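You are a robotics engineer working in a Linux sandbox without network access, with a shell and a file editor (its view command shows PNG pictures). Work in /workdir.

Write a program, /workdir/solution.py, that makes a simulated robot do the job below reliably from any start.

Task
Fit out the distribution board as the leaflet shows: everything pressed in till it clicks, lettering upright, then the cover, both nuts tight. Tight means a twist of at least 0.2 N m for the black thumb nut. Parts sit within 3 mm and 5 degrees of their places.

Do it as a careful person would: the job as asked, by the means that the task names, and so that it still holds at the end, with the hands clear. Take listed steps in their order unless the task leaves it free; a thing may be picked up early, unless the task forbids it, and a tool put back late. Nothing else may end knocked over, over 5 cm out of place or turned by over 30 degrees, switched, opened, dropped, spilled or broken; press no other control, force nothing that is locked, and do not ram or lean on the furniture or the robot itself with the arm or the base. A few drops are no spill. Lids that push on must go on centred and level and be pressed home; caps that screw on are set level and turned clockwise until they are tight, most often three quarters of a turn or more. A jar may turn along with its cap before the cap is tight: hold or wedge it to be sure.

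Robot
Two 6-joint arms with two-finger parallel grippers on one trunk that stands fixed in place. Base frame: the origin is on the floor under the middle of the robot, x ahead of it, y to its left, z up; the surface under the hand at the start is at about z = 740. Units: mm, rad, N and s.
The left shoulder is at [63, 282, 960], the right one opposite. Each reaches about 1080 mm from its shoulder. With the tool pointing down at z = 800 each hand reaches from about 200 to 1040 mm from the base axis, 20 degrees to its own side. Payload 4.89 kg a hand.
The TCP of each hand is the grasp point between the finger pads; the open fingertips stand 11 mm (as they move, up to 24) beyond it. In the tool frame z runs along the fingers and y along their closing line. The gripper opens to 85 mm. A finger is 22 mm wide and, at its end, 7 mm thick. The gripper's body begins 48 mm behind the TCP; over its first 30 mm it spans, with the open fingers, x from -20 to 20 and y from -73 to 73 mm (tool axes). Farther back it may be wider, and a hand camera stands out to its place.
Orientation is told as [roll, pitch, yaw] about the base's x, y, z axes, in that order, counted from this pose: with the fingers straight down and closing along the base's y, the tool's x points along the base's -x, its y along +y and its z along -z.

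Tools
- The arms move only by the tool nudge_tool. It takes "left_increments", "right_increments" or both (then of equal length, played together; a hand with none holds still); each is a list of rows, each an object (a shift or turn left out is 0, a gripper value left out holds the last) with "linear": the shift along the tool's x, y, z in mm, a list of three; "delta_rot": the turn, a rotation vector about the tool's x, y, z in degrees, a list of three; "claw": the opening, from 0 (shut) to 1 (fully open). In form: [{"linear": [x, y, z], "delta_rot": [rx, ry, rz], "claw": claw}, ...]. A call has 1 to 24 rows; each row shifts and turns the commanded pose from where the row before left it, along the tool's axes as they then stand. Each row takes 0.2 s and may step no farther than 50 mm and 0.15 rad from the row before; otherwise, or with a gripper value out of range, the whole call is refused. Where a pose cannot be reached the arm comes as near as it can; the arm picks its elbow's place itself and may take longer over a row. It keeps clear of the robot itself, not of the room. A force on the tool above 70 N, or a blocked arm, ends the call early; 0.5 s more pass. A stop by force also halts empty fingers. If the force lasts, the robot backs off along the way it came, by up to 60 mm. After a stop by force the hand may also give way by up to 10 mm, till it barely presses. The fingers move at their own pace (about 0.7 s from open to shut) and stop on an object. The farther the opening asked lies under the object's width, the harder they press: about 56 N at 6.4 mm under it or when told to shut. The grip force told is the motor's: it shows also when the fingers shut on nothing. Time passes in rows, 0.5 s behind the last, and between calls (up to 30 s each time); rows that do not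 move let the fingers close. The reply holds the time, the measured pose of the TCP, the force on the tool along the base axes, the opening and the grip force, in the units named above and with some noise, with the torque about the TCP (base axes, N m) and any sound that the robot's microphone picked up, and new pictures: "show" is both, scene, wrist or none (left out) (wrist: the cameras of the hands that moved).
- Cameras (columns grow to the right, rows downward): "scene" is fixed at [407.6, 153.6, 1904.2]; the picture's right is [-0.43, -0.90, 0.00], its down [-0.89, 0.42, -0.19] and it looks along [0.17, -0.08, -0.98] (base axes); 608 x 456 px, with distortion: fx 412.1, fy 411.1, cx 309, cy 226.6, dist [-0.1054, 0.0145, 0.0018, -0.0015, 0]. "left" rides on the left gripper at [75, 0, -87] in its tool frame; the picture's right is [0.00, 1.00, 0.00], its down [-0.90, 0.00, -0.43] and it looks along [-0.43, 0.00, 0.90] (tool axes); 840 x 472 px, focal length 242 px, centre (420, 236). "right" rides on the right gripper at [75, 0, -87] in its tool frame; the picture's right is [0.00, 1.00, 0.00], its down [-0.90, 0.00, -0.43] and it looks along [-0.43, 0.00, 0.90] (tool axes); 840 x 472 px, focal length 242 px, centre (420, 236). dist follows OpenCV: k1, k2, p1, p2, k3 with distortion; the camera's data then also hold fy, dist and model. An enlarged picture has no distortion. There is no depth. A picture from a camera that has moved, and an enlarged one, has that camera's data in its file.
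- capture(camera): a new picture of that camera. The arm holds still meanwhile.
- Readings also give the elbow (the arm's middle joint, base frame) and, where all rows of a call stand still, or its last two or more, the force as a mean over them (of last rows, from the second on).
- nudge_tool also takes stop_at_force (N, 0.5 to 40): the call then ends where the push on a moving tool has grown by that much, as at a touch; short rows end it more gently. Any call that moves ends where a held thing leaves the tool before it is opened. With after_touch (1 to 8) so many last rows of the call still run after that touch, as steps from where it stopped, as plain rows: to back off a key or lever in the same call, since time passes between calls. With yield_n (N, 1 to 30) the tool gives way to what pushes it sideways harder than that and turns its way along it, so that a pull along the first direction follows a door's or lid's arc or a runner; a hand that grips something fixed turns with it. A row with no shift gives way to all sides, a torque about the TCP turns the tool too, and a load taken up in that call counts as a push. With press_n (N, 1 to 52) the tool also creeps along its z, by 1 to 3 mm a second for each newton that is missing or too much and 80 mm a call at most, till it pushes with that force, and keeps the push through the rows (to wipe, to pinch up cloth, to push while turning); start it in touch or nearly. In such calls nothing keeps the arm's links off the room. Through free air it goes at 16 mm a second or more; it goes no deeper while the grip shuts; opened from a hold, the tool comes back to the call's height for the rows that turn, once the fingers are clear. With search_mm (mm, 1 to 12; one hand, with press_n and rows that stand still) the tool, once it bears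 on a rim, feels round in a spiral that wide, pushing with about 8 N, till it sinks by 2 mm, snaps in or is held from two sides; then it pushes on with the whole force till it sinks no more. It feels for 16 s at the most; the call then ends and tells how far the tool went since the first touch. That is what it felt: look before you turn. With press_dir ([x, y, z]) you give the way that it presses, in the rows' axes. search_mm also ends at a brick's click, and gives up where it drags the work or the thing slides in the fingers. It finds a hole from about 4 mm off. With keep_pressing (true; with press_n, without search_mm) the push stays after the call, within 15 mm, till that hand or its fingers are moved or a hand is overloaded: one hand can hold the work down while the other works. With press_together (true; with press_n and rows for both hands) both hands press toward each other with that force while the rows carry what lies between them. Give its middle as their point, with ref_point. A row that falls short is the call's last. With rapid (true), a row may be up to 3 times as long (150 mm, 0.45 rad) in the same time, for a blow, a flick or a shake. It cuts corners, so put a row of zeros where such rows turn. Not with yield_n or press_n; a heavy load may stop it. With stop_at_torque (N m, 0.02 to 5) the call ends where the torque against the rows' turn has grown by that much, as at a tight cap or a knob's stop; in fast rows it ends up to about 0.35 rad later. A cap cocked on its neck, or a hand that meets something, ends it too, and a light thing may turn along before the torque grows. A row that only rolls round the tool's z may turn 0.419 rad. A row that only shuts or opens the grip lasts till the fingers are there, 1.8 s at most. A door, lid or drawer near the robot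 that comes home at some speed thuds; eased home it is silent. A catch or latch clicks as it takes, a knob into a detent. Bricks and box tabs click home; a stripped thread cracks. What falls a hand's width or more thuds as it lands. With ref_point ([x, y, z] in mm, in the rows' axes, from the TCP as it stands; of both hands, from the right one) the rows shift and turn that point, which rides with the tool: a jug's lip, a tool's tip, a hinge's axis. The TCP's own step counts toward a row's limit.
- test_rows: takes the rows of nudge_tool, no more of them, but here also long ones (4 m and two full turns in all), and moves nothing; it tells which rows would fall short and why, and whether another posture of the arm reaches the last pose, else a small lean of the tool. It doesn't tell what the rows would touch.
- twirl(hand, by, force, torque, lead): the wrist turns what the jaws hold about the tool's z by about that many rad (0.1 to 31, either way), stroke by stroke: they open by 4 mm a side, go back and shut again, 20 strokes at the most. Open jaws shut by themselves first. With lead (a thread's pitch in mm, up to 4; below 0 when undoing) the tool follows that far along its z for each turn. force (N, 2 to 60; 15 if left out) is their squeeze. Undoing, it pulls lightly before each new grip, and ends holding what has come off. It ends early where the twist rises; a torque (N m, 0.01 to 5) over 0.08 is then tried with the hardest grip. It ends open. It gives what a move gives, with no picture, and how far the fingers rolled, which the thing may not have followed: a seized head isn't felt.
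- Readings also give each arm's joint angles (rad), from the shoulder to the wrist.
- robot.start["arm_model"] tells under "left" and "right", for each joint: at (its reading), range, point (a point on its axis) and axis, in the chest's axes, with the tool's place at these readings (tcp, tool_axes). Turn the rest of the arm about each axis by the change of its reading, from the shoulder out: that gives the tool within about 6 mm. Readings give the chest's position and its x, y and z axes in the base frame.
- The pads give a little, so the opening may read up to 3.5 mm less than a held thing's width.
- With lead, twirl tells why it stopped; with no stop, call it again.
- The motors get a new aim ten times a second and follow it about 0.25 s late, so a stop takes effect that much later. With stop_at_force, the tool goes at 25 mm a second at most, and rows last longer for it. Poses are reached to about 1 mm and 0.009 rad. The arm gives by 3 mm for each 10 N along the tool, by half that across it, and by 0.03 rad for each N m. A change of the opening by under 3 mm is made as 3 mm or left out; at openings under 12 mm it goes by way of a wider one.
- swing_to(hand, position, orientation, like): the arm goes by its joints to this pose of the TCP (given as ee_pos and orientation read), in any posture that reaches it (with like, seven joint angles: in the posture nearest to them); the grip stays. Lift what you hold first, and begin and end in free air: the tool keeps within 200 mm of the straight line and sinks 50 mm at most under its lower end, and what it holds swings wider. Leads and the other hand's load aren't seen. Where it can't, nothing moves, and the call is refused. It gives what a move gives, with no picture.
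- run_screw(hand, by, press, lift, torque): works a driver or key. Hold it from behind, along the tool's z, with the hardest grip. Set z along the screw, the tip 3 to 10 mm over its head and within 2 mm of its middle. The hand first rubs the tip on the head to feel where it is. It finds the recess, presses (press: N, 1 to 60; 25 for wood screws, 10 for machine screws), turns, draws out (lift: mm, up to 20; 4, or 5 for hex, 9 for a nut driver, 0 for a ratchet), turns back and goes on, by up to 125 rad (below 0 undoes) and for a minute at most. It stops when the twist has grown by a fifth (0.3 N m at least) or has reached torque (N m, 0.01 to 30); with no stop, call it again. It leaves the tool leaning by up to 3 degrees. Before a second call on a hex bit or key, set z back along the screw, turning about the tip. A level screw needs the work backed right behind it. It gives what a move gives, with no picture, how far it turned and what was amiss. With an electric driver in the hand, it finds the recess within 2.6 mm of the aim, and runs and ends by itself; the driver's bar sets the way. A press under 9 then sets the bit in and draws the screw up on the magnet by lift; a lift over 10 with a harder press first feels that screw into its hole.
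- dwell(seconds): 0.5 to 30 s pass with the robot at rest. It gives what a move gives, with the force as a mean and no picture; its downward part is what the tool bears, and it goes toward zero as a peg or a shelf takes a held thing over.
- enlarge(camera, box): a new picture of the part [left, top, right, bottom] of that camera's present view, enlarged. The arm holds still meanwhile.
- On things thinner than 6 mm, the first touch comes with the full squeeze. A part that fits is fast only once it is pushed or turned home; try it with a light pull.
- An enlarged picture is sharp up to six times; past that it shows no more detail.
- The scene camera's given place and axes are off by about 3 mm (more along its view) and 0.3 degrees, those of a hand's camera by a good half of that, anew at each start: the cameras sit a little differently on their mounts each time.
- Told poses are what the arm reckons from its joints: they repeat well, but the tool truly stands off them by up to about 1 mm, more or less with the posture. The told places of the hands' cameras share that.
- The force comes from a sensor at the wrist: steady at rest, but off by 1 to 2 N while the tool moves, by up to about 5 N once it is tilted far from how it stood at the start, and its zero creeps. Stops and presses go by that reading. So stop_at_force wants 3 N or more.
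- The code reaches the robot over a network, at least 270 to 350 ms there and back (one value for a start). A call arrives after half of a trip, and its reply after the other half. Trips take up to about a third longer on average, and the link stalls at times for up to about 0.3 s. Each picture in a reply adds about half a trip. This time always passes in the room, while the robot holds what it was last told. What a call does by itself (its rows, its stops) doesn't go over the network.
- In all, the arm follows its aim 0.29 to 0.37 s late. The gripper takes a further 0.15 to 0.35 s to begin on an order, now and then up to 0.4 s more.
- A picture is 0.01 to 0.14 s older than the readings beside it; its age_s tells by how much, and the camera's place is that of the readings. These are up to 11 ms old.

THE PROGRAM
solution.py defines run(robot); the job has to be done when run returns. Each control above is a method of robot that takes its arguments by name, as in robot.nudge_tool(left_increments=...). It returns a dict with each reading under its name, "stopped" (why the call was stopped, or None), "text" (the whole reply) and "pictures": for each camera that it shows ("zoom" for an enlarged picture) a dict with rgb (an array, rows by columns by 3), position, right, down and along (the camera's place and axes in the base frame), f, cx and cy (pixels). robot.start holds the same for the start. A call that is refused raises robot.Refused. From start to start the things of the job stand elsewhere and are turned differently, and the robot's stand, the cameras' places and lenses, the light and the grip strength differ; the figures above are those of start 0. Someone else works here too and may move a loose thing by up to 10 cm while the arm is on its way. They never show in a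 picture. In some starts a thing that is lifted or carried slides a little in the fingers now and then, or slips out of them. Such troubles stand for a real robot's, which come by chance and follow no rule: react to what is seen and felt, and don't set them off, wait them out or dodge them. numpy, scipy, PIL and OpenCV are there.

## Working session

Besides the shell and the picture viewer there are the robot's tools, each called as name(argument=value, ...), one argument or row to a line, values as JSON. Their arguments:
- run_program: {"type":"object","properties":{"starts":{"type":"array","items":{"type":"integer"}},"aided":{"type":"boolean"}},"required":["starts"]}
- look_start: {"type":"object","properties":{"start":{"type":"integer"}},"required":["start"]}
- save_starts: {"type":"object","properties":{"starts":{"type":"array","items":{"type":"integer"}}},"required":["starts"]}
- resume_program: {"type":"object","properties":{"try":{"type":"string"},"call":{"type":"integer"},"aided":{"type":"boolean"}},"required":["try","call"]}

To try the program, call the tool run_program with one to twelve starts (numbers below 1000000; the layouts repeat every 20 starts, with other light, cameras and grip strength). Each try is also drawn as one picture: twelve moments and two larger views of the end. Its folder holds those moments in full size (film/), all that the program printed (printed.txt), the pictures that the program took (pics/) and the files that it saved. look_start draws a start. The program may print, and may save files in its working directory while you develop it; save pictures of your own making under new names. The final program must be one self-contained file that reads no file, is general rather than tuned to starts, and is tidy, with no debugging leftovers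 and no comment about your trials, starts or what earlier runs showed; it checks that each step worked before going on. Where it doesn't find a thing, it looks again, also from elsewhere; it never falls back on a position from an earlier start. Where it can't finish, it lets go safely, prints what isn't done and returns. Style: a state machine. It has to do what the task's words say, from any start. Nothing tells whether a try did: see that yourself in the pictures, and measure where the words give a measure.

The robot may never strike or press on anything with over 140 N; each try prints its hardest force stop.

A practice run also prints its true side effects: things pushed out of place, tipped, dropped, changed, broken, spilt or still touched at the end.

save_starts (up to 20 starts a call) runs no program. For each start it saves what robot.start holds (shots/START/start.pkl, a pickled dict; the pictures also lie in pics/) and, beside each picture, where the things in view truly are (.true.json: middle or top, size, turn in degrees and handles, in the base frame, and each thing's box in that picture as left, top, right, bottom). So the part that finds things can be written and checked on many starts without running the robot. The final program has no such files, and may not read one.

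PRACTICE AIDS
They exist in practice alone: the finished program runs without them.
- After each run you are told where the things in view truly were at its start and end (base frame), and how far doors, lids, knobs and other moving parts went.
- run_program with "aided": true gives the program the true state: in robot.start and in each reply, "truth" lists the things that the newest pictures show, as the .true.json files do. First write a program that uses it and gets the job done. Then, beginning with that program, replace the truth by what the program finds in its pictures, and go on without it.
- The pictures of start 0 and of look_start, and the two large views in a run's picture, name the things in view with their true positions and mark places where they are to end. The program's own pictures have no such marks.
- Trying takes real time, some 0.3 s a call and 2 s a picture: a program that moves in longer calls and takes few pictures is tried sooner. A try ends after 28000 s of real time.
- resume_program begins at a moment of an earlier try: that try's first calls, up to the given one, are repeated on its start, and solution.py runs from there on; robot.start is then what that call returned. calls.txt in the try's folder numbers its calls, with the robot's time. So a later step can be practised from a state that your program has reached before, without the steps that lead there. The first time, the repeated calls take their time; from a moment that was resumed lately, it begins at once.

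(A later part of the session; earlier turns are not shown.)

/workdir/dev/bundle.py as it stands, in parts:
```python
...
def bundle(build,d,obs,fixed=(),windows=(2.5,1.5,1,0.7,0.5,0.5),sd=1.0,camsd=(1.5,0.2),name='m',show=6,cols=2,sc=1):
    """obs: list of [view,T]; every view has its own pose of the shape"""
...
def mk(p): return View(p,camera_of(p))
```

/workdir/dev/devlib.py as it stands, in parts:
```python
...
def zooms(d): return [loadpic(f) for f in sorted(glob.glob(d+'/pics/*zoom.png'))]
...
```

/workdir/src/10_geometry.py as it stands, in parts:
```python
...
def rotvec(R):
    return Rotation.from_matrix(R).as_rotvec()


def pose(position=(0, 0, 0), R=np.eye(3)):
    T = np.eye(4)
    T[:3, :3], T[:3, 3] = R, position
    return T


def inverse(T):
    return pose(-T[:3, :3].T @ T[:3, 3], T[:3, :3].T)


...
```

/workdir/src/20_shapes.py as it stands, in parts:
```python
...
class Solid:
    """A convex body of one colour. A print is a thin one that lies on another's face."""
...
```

View /workdir/pics/m.png

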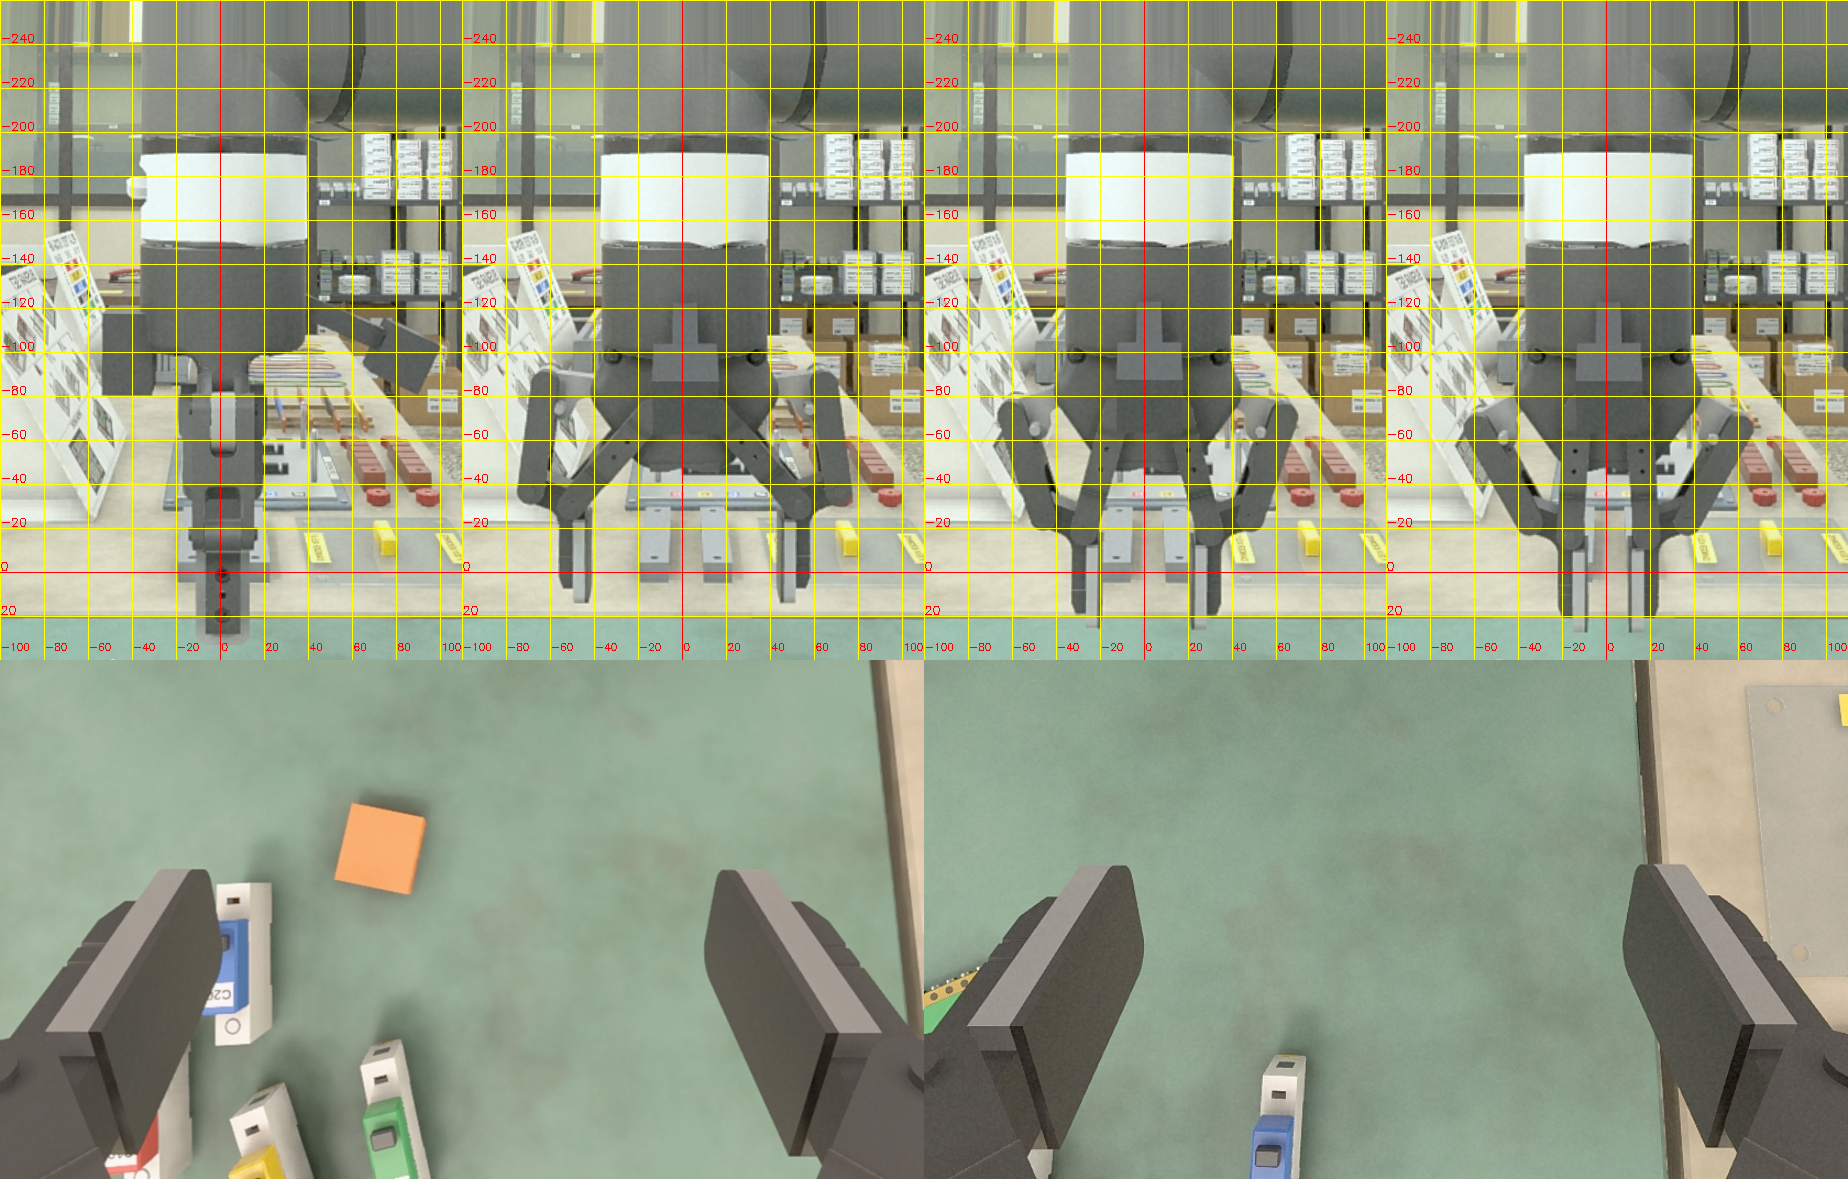

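```bash
cd /workdir/dev; cat > meas3.py <<'E'
from bundle import *
R0=np.diag([-1.,1,-1])
def pads(d):
    r=d['r'];tip=d['tip'];w=d['w']
    rim=[(s*(w-r+r*np.cos(a)),tip-r+r*np.sin(a)) for s in(-1,1) for a in np.radians([0,22.5,45,67.5,90])]+[(w,d['z0']),(-w,d['z0'])]
    S=[]
    for s in(-1,1):
        S.append(Solid([(x,s*y,z) for x,z in rim for y in(d['y0'],d['y1'])],BLACK))
        S.append(Solid([(x,s*y,z) for x,z in rim for y in(d['y1'],d['y2'])],GREY))
        S.append(box(7.5,sorted((s*d['y2'],s*57)),(-40,5),BLACK))
        S.append(box(14,sorted((s*d['y2'],s*70)),(-45,-27),BLACK))
    return S
obs=[]
for i in range(20):
    Z_=zooms(f'../data/s{i}');log=pickle.load(open(f'../data/s{i}/log.pkl','rb'))
    for k in(11,12):
        obs.append([mk(Z_[k]),pose(*log[k][2])])
T0=[o[1] for o in obs]
d=dict(r=6,tip=11,w=11,z0=-26.5,y0=42.6,y1=43.8,y2=50)
import bundle as B
def only(d): return pads(d)[:2]+pads(d)[4:6]
d=bundle(only,d,obs,['tip','w'],name='m',camsd=(1.2,0.15),show=2,sc=0.9)
E=np.array([np.r_[(inverse(a)@o[1])[:3,3],np.degrees(rotvec((inverse(a)@o[1])[:3,:3]))] for a,o in zip(T0,obs)])
print('left',E[::2].mean(0),E[::2].std(0));print('right',E[1::2].mean(0),E[1::2].std(0));print(E[:8])
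E
python3 meas3.py | grep -v 'view off'
```

```text
m r=4.75(0.07), z0=-26.47(0.04), y0=42.70(0.03), y1=44.23(0.04), y2=49.31(0.05)
left [-0.59  0.37  0.03  0.01 -0.   -0.02] [0.87 1.18 1.51 0.09 0.04 0.08]
right [ 0.09 -0.27  0.18 -0.05 -0.01  0.02] [1.06 1.09 1.14 0.1  0.05 0.1 ]
[[-0.46  0.44 -0.26 -0.06 -0.1   0.01]
 [ 1.42  1.6  -1.39 -0.04 -0.07  0.  ]
 [ 0.78 -0.46 -0.11 -0.06  0.03  0.04]
 [-0.94 -0.48 -0.81 -0.08 -0.09  0.11]
 [-1.25  1.23 -1.7   0.06  0.02  0.03]
 [-0.07 -1.84  1.36 -0.03  0.06  0.09]
 [-0.22  1.97 -0.95  0.17 -0.01 -0.08]
 [-0.89 -1.62  0.62 -0.16 -0.04  0.18]]
```

View /workdir/pics/m.png

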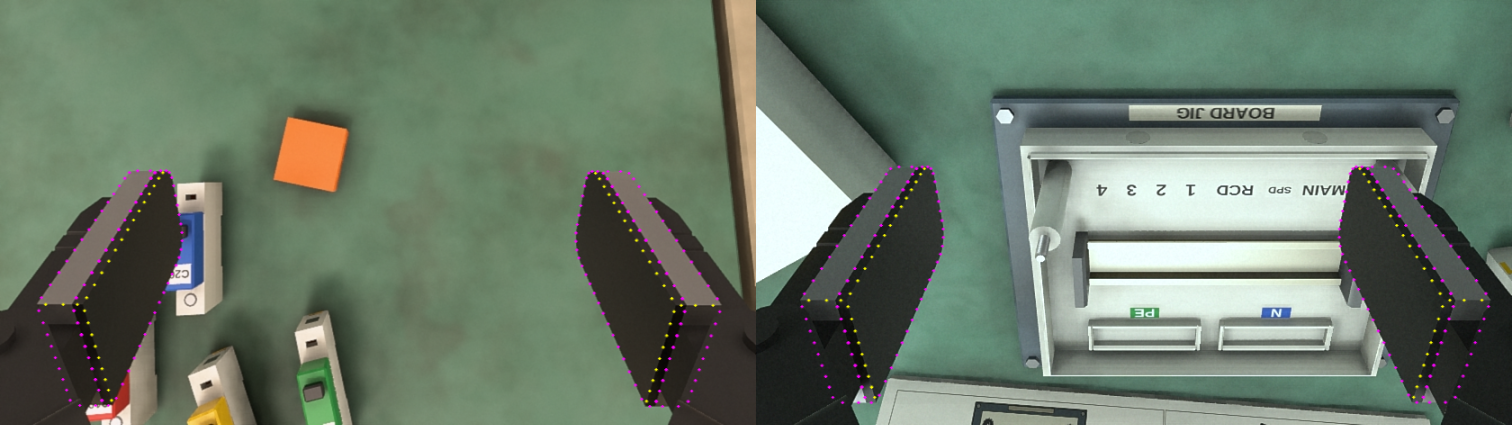

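```bash
cd /workdir; ls; ls src dev runs; wc -l src/* dev/*.py; cat src/10_geometry.py src/20_shapes.py
```

```text
data
dev
pics
runs
shots
solution.py
src
start0
dev:
bundle.py
devlib.py
grip.py
meas1.py
meas2.py
meas3.py
mont.py
p1.py
p2.py
p3.py
p4.py
probe_lib.py
tri.py

runs:
002_start0
003_start0
004_start0
005_start0
006_start0
006_start1
006_start2
006_start3
006_start4
006_start5
006_start6
006_start7
006_start8
006_start9
007_start10
007_start11
007_start12
007_start13
007_start14
007_start15
007_start16
007_start17
007_start18
007_start19

src:
10_geometry.py
20_shapes.py
30_view.py
   70 src/10_geometry.py
  135 src/20_shapes.py
  177 src/30_view.py
   50 dev/bundle.py
   31 dev/devlib.py
   15 dev/grip.py
   42 dev/meas1.py
   59 dev/meas2.py
   24 dev/meas3.py
   15 dev/mont.py
    9 dev/p1.py
   10 dev/p2.py
   22 dev/p3.py
   17 dev/p4.py
   66 dev/probe_lib.py
   35 dev/tri.py
  777 total
import itertools
from dataclasses import dataclass, field

import cv2
import numpy as np
from scipy.spatial import ConvexHull
from scipy.spatial.transform import Rotation

# ------------------------------------------------------------------ geometry

X, Y, Z = np.eye(3)


def unit(v):
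    v = np.asarray(v, float)
    return v / np.maximum(np.linalg.norm(v, axis=-1, keepdims=True), 1e-12)


def turn(axis, degrees):
    return Rotation.from_rotvec(unit(axis) * np.radians(degrees)).as_matrix()


def rotvec(R):
    return Rotation.from_matrix(R).as_rotvec()


def pose(position=(0, 0, 0), R=np.eye(3)):
    T = np.eye(4)
    T[:3, :3], T[:3, 3] = R, position
    return T


def inverse(T):
    return pose(-T[:3, :3].T @ T[:3, 3], T[:3, :3].T)


def carry(T, points):
    return np.asarray(points, float) @ T[:3, :3].T + T[:3, 3]


def shifted(T, shift):
    return pose(T[:3, 3] + shift, T[:3, :3])


def nudged(T, step, pivot):
    """T shifted by step[:3] and turned by the rotation vector step[3:] about pivot."""
    R = Rotation.from_rotvec(step[3:]).as_matrix()
    return pose(pivot + step[:3] + R @ (T[:3, 3] - pivot), R @ T[:3, :3])


def apart(A, B):
    """Distance (mm) and angle (degrees) between two poses."""
    return np.linalg.norm(A[:3, 3] - B[:3, 3]), np.degrees(np.linalg.norm(rotvec(A[:3, :3].T @ B[:3, :3])))


def angle(a, b):
    return np.degrees(np.arccos(np.clip(unit(a) @ unit(b), -1, 1)))


def aligning(a, b):
    """The shortest rotation that takes direction a to direction b."""
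    axis = np.cross(a, b)
    if np.linalg.norm(axis) < 1e-9:
        axis = np.cross(a, X if abs(unit(a)[0]) < 0.9 else Y)
    return turn(axis, angle(a, b))


def heading(R):
    return np.degrees(np.arctan2(R[1, 0], R[0, 0]))


# -------------------------------------------------------------------- shapes

MAT, WHITE, GREY, BLACK, SLATE, BLUE, GREEN, RED, YELLOW, ORANGE, METAL = range(11)
NOTHING = -1


class Solid:
    """A convex body of one colour. A print is a thin one that lies on another's face."""

    def __init__(self, points, colour, is_print=False):
        self.points, self.colour, self.is_print = np.array(points, float), colour, is_print
        planes = ConvexHull(self.points).equations
        _, first = np.unique(planes.round(4) + 0.0, axis=0, return_index=True)
        self.planes = planes[first]
        on = np.abs(self.points @ self.planes[:, :3].T + self.planes[:, 3]) < 1e-3
        self.faces = [np.nonzero(column)[0] for column in on.T]
        shared = on.astype(int) @ on.T
        self.edges = [(a, b) for a, b in zip(*np.nonzero(np.triu(shared, 1) >= 2))
                      if not is_print or max(a, b) < len(points) // 2]


def span(v):
    return (-v, v) if np.isscalar(v) else v


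def corners(x, y, z):
    return list(itertools.product(span(x), span(y), span(z)))


def box(x, y, z, colour, bevel=0.0):
    """x, y and z are ranges, or half sizes about zero."""
    points = np.array(corners(x, y, z), float)
    if bevel:
        inward = np.sign(points.mean(0) - points) * bevel
        points = np.vstack([points + inward * (1 - axis) for axis in np.eye(3)])
    return Solid(points, colour)


def ring(x, y, z, radius, sides=16):
    a = np.arange(sides) * 2 * np.pi / sides
    return [(x + radius * c, y + radius * s, z) for c, s in zip(np.cos(a), np.sin(a))]


def drum(x, y, z, radius, colour, sides=16):
    return Solid(ring(x, y, z[0], radius, sides) + ring(x, y, z[1], radius, sides), colour)


def printed(outline, normal, colour):
    outline = np.array(outline, float)
    return Solid(np.vstack([outline + 0.1 * normal, outline - 0.1 * normal]), colour, True)


def patch(x, y, z, colour):
    return printed(corners(x, y, [z]), Z, colour)


def spot(x, y, z, radius, colour):
    return printed(ring(x, y, z, radius, 12), Z, colour)


def end_patch(x, y, z, colour):
    return printed(corners(x, [y], z), Y * np.sign(y), colour)


class Shape:
    """Solids in one frame, with points along their edges and over their faces."""

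    def __init__(self, solids):
        self.solids = solids
        self.planes = np.vstack([s.planes for s in solids])
        self.starts = np.cumsum([0] + [len(s.planes) for s in solids[:-1]])
        self.colours = np.array([s.colour for s in solids] + [NOTHING])
        self.points = np.vstack([s.points for s in solids])
        self.low, self.high = self.points.min(0), self.points.max(0)
        self.centre = (self.low + self.high) / 2
        self.radius = np.linalg.norm(self.points - self.centre, axis=1).max()
        self.edge_points, self.edge_dirs = self.along_edges(np.clip(self.radius / 22, 1.0, 6.0))
        self.face_points, self.face_normals, self.face_colours, self.face_areas = self.over_faces()

    def depth_inside(self, points):
        """For each point and solid: how far the point lies inside it."""
        return -np.maximum.reduceat(points @ self.planes[:, :3].T + self.planes[:, 3], self.starts, axis=1)

    def along_edges(self, step):
        points, dirs = [], []
        for s in self.solids:
            for a, b in s.edges:
                line = s.points[b] - s.points[a]
                n = max(1, round(np.linalg.norm(line) / step))
                points.append(s.points[a] + np.outer((np.arange(n) + 0.5) / n, line))
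                dirs.append(np.tile(unit(line), (n, 1)))
        points, dirs = np.vstack(points), np.vstack(dirs)
        keep = self.depth_inside(points).max(1) < 0.15
        return points[keep], dirs[keep]

    def over_faces(self):
        step = self.radius / 6
        rows = []
        for s in self.solids:
            for plane, face in zip(s.planes, s.faces):
                n, rim = plane[:3], s.points[face]
                axes = aligning(Z, n)[:, :2]
                flat = (rim - rim.mean(0)) @ axes
                low, size = flat.min(0), np.ptp(flat, axis=0)
                if size.min() < 2.2:
                    continue
                counts = np.maximum(1, np.round(size / step)).astype(int)
                for cell in np.ndindex(*counts):
                    p = rim.mean(0) + axes @ (low + (np.array(cell) + 0.5) / counts * size)
                    if (s.planes[:, :3] @ p + s.planes[:, 3]).max() < 1e-3:
                        rows.append([*p, *n, s.colour, np.prod(size / counts)])
        rows = np.array(rows)
        rows = rows[self.depth_inside(rows[:, :3] + 0.03 * rows[:, 3:6]).max(1) < 0]
        return rows[:, :3], rows[:, 3:6], rows[:, 6].astype(int), rows[:, 7]

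    def cast(self, T, eye, rays):
        """Where rays from eye first meet the shape at pose T: distance, colour and normal."""
        eye, rays = carry(inverse(T), eye), rays @ T[:3, :3]
        reach = np.full(len(rays), np.inf)
        solid, normal = np.full(len(rays), -1), np.zeros((len(rays), 3))
        near = np.linalg.norm(np.cross(rays, self.centre - eye), axis=1) < self.radius
        if near.any():
            slope = (rays[near] @ self.planes[:, :3].T).astype(np.float32)
            slope[np.abs(slope) < 1e-9] = 1e-9
            t = -(self.planes[:, :3] @ eye + self.planes[:, 3]).astype(np.float32) / slope
            entering = np.where(slope < 0, t, -np.inf)
            enter = np.maximum.reduceat(entering, self.starts, axis=1)
            leave = np.minimum.reduceat(np.where(slope > 0, t, np.inf), self.starts, axis=1)
            enter[(enter > leave) | (enter < 0)] = np.inf
            reach[near] = enter.min(1)
            solid[near] = np.where(np.isfinite(reach[near]), enter.argmin(1), -1)
            normal[near] = self.planes[(entering == reach[near, None]).argmax(1), :3]
        return reach, self.colours[solid], normal @ T[:3, :3].T
```

```bash
cd /workdir; cat src/30_view.py dev/devlib.py dev/probe_lib.py dev/p4.py
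```

```text
# ------------------------------------------------------------------ pictures

class View:
    """A picture with its camera. hidden lists (shape, pose) of things that may stand in the way."""

    def __init__(self, picture, camera, hidden=()):
        self.rgb = picture["rgb"]
        self.camera, self.eye = camera, camera[:3, 3]
        self.f, self.middle = picture["f"], np.array([picture["cx"], picture["cy"]]) - PIXEL_ORIGIN
        self.size = np.array(self.rgb.shape[1::-1])
        self.hidden = list(hidden)
        self.blurs, self._odds = {}, None

    def project(self, points):
        local = (points - self.eye) @ self.camera[:3, :3]
        return self.middle + self.f * local[..., :2] / np.maximum(local[..., 2:], 1.0)

    def rays(self, pixels):
        local = np.column_stack([(pixels - self.middle) / self.f, np.ones(len(pixels))])
        return unit(local @ self.camera[:3, :3].T)

    def holds(self, pixels, margin=0):
        return ((pixels >= margin) & (pixels <= self.size - 1 - margin)).all(-1)

    def scale(self, point):
        """Pixels a millimetre at this point."""
        return self.f / max((point - self.eye) @ self.camera[:3, 2], 1.0)

    def blurred(self, sigma):
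        if sigma not in self.blurs:
            self.blurs[sigma] = cv2.GaussianBlur(self.rgb.astype(np.float32), (0, 0), sigma)
        return self.blurs[sigma]

    def cast(self, things, pixels):
        rays = self.rays(pixels)
        reach, colour, normal = np.full(len(rays), np.inf), np.full(len(rays), NOTHING), np.zeros((len(rays), 3))
        for shape, T in things:
            r, c, n = shape.cast(T, self.eye, rays)
            first = r < reach
            reach[first], colour[first], normal[first] = r[first], c[first], n[first]
        return reach, colour, normal


PIXEL_ORIGIN = 0.5


def sample(image, pixels):
    flat = pixels.reshape(len(pixels), -1, 2).astype(np.float32)
    return cv2.remap(image, flat, None, cv2.INTER_LINEAR, borderMode=cv2.BORDER_REPLICATE).reshape(
        pixels.shape[:-1] + image.shape[2:])


def camera_of(picture):
    axes = np.column_stack([picture["right"], picture["down"], picture["along"]])
    return pose(picture["position"], Rotation.from_matrix(axes).as_matrix())


@dataclass
class Outline:
    """The points of a shape's edges that one view should show."""
    view: View
    index: np.ndarray
    points: np.ndarray
    dirs: np.ndarray
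    strong: np.ndarray
    sides: np.ndarray

    def place(self, T):
        """The points in the room, in the picture, and the edges' normals in the picture."""
        points = carry(T, self.points)
        pixels = self.view.project(points)
        along = unit(self.view.project(points + 0.1 * self.dirs @ T[:3, :3].T) - pixels)
        return points, pixels, along[:, ::-1] * (1, -1)


def outline(view, shape, T, others=()):
    index = np.nonzero(view.holds(view.project(carry(T, shape.edge_points)), 4))[0]
    found = Outline(view, index, shape.edge_points[index], shape.edge_dirs[index], None, None)
    points, pixels, normals = found.place(T)
    reach = np.linalg.norm(points - view.eye, axis=1)
    pixel = 1 / view.scale(carry(T, shape.centre))
    aside = normals * max(0.4, 0.15 / pixel)
    (r0, c0, n0), (r1, c1, n1) = (view.cast([(shape, T)], pixels + s * aside) for s in (-1, 1))
    slack = 1.0 + 2 * pixel
    nearest = np.minimum(r0, r1)
    step = np.maximum(r0, r1) > nearest + slack + 1.0
    strong = c0 != c1
    keep = (np.abs(nearest - reach) < slack) & (strong | step | ((n0 * n1).sum(1) < 0.5))
    keep &= np.linalg.norm(np.cross(found.dirs @ T[:3, :3].T, unit(points - view.eye)), axis=1) > 0.25
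    blockers = view.hidden + list(others)
    for side in (-1, 1):
        if blockers and keep.any():
            keep[keep] = view.cast(blockers, (pixels + side * 2.5 * normals)[keep])[0] > reach[keep] - 1.0
    return Outline(view, index[keep], found.points[keep], found.dirs[keep], strong[keep],
                   np.column_stack([c0, c1])[keep])


def find_edges(line, T, window):
    """Searches window mm to both sides of each point: the offsets (px) of the edges and their weights."""
    view = line.view
    points, pixels, normals = line.place(T)
    reach = max(window * view.scale(points.mean(0)), 2.0)
    pace = max(0.5, reach / 10)
    steps = np.arange(-np.ceil(reach / pace) - 2, np.ceil(reach / pace) + 3) * pace
    sigma = 0.8 if pace < 1.2 else 1.5 if pace < 2.5 else 3.0
    grid = pixels[:, None] + steps[None, :, None] * normals[:, None]
    along = normals[:, None, ::-1] * (1, -1) * 2 * sigma
    profile = sum(sample(view.blurred(sigma), grid + k * along) for k in (-1, 0, 1)) / 3
    slope = np.linalg.norm(profile[:, 2:] - profile[:, :-2], axis=2) / (2 * pace) * max(sigma, pace)
    steps = steps[1:-1]
    peak = (slope[:, 1:-1] >= slope[:, :-2]) & (slope[:, 1:-1] > slope[:, 2:])
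    merit = np.sqrt(slope[:, 1:-1]) * np.exp(-0.5 * (steps[1:-1] / reach) ** 2) * peak
    best, rows = merit.argmax(1) + 1, np.arange(len(pixels))
    a, b, c = slope[rows, best - 1], slope[rows, best], slope[rows, best + 1]
    offset = steps[best] + pace * np.clip(0.5 * (a - c) / np.minimum(a - 2 * b + c, -1e-6), -0.5, 0.5)
    weight = np.clip((b - 2.0) / 6.0, 0, 1) * peak.any(1) * np.where(line.strong, 1.0, 0.5)
    return offset, weight


def edge_slopes(view, points, normals, pivot):
    """How the edge points move across their edges (px) with a shift and a turn about pivot."""
    R = view.camera[:3, :3]
    local = (points - view.eye) @ R
    depth = local[:, 2:]
    across = np.column_stack([normals, -(normals * local[:, :2] / depth).sum(1)]) * view.f / depth @ R.T
    return np.hstack([across, np.cross(points - pivot, across)])


def slack(shift, degrees, R=np.eye(3)):
    """How firmly a pose is known: spreads of the shifts and turns along the axes R, as an information matrix."""
    spread = np.concatenate([np.broadcast_to(shift, 3), np.radians(np.broadcast_to(degrees, 3))])
    axes = np.kron(np.eye(2), R)
    return axes @ np.diag(spread ** -2.0) @ axes.T


@dataclass
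class Fit:
    T: np.ndarray
    quality: float
    count: int
    spread: np.ndarray = None


def fit(shape, T, views, prior, windows=(3.0, 1.5, 0.8), others=()):
    """Moves the pose T until the shape's edges lie on those in the views."""
    pivot, moved = carry(T, shape.centre), np.zeros(6)
    hessian, lines = prior, []
    for window in windows:
        lines = [line for line in (outline(v, shape, T, others) for v in views) if len(line.points) > 5]
        if not lines:
            return Fit(T, 0.0, 0)
        for _ in range(2):
            rows = []
            for line in lines:
                offset, weight = find_edges(line, T, window)
                points, _, normals = line.place(T)
                noise = np.hypot(0.35, 0.25 * window * line.view.scale(pivot))
                rows.append(np.column_stack([edge_slopes(line.view, points, normals, pivot + moved[:3]) / noise,
                                             offset / noise, weight]))
            rows = np.vstack(rows)
            J, offset, weight = rows[:, :6], rows[:, 6], rows[:, 7]
            step = np.zeros(6)
            for width in (3.0, 2.0, 1.5, 1.0, 1.0):
                w = 0.25 * weight / (1 + ((offset - J @ step) / width) ** 2) ** 2
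                hessian = J.T * w @ J + prior
                step = np.linalg.solve(hessian, J.T @ (w * offset) - prior @ moved)
            T = nudged(T, step, pivot + moved[:3])
            moved += step
    good = total = 0
    for line in lines:
        offset, weight = find_edges(line, T, 1.0)
        near = np.abs(offset) < np.hypot(0.8, 0.4 * line.view.scale(pivot))
        good += (np.where(line.strong, 1.0, 0.3) * near * (weight > 0.15)).sum()
        total += np.where(line.strong, 1.0, 0.3).sum()
    return Fit(T, good / total, int(total), np.sqrt(np.diag(np.linalg.inv(hessian))))

import glob,json,os,pickle,sys,time
import cv2,numpy as np
def loadsrc(g,upto=99):
    for f in sorted(glob.glob('/workdir/src/[0-9]*.py')):
        if int(os.path.basename(f)[:2])<=upto: exec(compile(open(f).read(),f,'exec'),g)
def loadpic(f):
    p=json.load(open(f[:-4]+'.json')); p={k:(np.array(v) if isinstance(v,list) else v) for k,v in p.items()}
    p['rgb']=cv2.imread(f)[:,:,::-1].copy(); p['file']=f; return p
def zooms(d): return [loadpic(f) for f in sorted(glob.glob(d+'/pics/*zoom.png'))]
def truth(i):
    seen={}
    for c in ['scene','left','right']:
        for t in json.load(open(f'/workdir/shots/{i}/pics/000_{c}.true.json'))['things']:
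            seen[(t['name'],tuple(t['centre']))]=t
    return list(seen.values())
def draw(g,view,things,im=None,k=1,col=(255,0,255)):
    if im is None: im=cv2.resize(view.rgb[:,:,::-1],None,fx=k,fy=k,interpolation=cv2.INTER_CUBIC)
    for j,(sh,T) in enumerate(things):
        l=g['outline'](view,sh,T,[t for i,t in enumerate(things) if i!=j])
        if len(l.points)==0: continue
        for p,s in zip(l.place(T)[1],l.strong):
            q=((p+0.5)*k-0.5)*16
            cv2.circle(im,(int(q[0]),int(q[1])),16,col if s else (0,255,255),-1,cv2.LINE_AA,4)
    return im
def montage(ims,cols,out,sc=1):
    if sc!=1: ims=[cv2.resize(i,None,fx=sc,fy=sc,interpolation=cv2.INTER_AREA) for i in ims]
    h=max(i.shape[0] for i in ims);w=max(i.shape[1] for i in ims)
    M=np.zeros((-(-len(ims)//cols)*h,cols*w,3),np.uint8)
    for k,i in enumerate(ims): M[k//cols*h:k//cols*h+i.shape[0],k%cols*w:k%cols*w+i.shape[1]]=i
    cv2.imwrite(out,M)
np.set_printoptions(suppress=True,precision=2,linewidth=170)
import numpy as np, cv2, pickle
from scipy.spatial.transform import Rotation as Rot
R0=np.diag([-1.,1.,-1.])
def rpy2R(o): return Rot.from_euler('xyz',o).as_matrix()@R0
def R2rpy(R): return Rot.from_matrix(R@R0).as_euler('xyz')
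def rot(ax,deg):
    ax=np.array({'x':[1,0,0],'y':[0,1,0],'z':[0,0,1]}[ax] if isinstance(ax,str) else ax,float)
    return Rot.from_rotvec(ax/np.linalg.norm(ax)*np.radians(deg)).as_matrix()
class B:
    def __init__(s,robot):
        s.r=robot; s.last=robot.start
        s.cmd={h:s.pose(h) for h in('left','right')}
    def pose(s,h): return np.array(s.last[h+'_ee_pos'],float),rpy2R(s.last[h+'_orientation'])
    def rows(s,p0,Ra,p1,Rb,step=45,ang=0.13):
        rv=Rot.from_matrix(Ra.T@Rb).as_rotvec()
        n=int(max(1,np.ceil(np.linalg.norm(p1-p0)/step),np.ceil(np.linalg.norm(rv)/ang)))
        out=[];R=Ra
        for i in range(n):
            out.append({'linear':(R.T@(p1-p0)/n).tolist(),'delta_rot':np.degrees(rv/n).tolist()})
            R=R@Rot.from_rotvec(rv/n).as_matrix()
        return out
    def move(s,h,p,R=None,claw=None,step=45,ang=0.13,**kw):
        p0,Ra=s.pose(h); p=np.array(p,float)
        if R is None: R=Ra
        rows=s.rows(p0,Ra,p,R,step,ang)
        if claw is not None: rows[0]['claw']=claw
        for i in range(0,len(rows),24):
            s.last=s.r.nudge_tool(**{h+'_increments':rows[i:i+24]},**kw)
            if s.last['stopped']: print('STOP',s.last['stopped']); break
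        q,Rq=s.pose(h)
        if np.linalg.norm(q-p)>2: print(h,"short",p.round(1),(q-p).round(1))
        return s.last
    def grip(s,h,mm):
        s.last=s.r.nudge_tool(**{h+'_increments':[{'claw':mm/85.}]})
        print('grip',mm,s.last[h+'_opening'],s.last[h+'_grasp_force'])
        return s.last
CAMP=np.array([75,0,-87.])
def project(pic,P):
    d=np.asarray(P,float)-pic['position']
    z=d@pic['along']
    return np.stack([pic['cx']+pic['f']*(d@pic['right'])/z,pic['cy']+pic['f']*(d@pic['down'])/z],-1)
def zoom_at(robot,h,pic,P,k=6):
    u,v=project(pic,P); w,hh=840/k,472/k
    l=min(max(u-w/2,0),840-w); t=min(max(v-hh/2,0),472-hh)
    return robot.enlarge(camera=h,box=[float(l),float(t),float(l+w),float(t+hh)])['pictures']['zoom']
def campose(P,dist,yaw,tilt):
    """camera looks at P from dist, leaning tilt deg from vertical toward heading yaw"""
    R=rot('z',yaw)@rot('y',25.6-tilt)@R0
    al=R@np.array([-0.432,0,0.9018])
    c=np.array(P,float)-dist*al
    return c-R@CAMP,R
def shot(b,h,P,dist,yaw,tilt,k=4,up=0):
    p,R=campose(P,dist,yaw,tilt)
    b.move(h,p,R)
    w,hh=840/k,472/k
    r=b.r.enlarge(camera=h,box=[420-w/2,236-hh/2,420+w/2,236+hh/2])
    return r['pictures']['zoom']
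def move2(b,tl,tr):
    rs={}
    for h,t in(('left',tl),('right',tr)):
        p0,Ra=b.pose(h); rs[h]=b.rows(p0,Ra,np.array(t[0],float),t[1])
    n=max(len(r) for r in rs.values())
    for r in rs.values(): r+=[{}]*(n-len(r))
    for i in range(0,n,24):
        b.last=b.r.nudge_tool(left_increments=rs['left'][i:i+24],right_increments=rs['right'][i:i+24])
        if b.last['stopped']: print('STOP',b.last['stopped'])
def run(robot):
    b=B(robot)
    Z=1050
    log=[]
    for k,(l,r) in enumerate([((480,400),(480,-130)),((480,130),(480,-400)),((780,170),(780,-430)),((780,430),(780,-170))]):
        move2(b,((*l,Z),R0),((*r,Z),R0))
        for h in('left','right'):
            robot.enlarge(camera=h,box=[140,0,700,315])
            log.append(('survey',h,b.pose(h)))
    move2(b,((470,350,Z),R0),((480,-40,Z),rot('y',-42)@R0))
    robot.enlarge(camera='right',box=[210,40,630,276]); log.append(('leaflet','right',b.pose('right')))
    robot.enlarge(camera='right',box=[380,90,520,169]); log.append(('panel','right',b.pose('right')))
    move2(b,((470,350,Z),rot('y',35)@R0),((520,-40,950),R0))
    robot.enlarge(camera='right',box=[260,90,580,270]); log.append(('board','right',b.pose('right')))
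    for h in('left','right'):
        robot.enlarge(camera=h,box=[260,200,580,380]); log.append(('fingers',h,b.pose(h)))
    pickle.dump(log,open('log.pkl','wb'))
```

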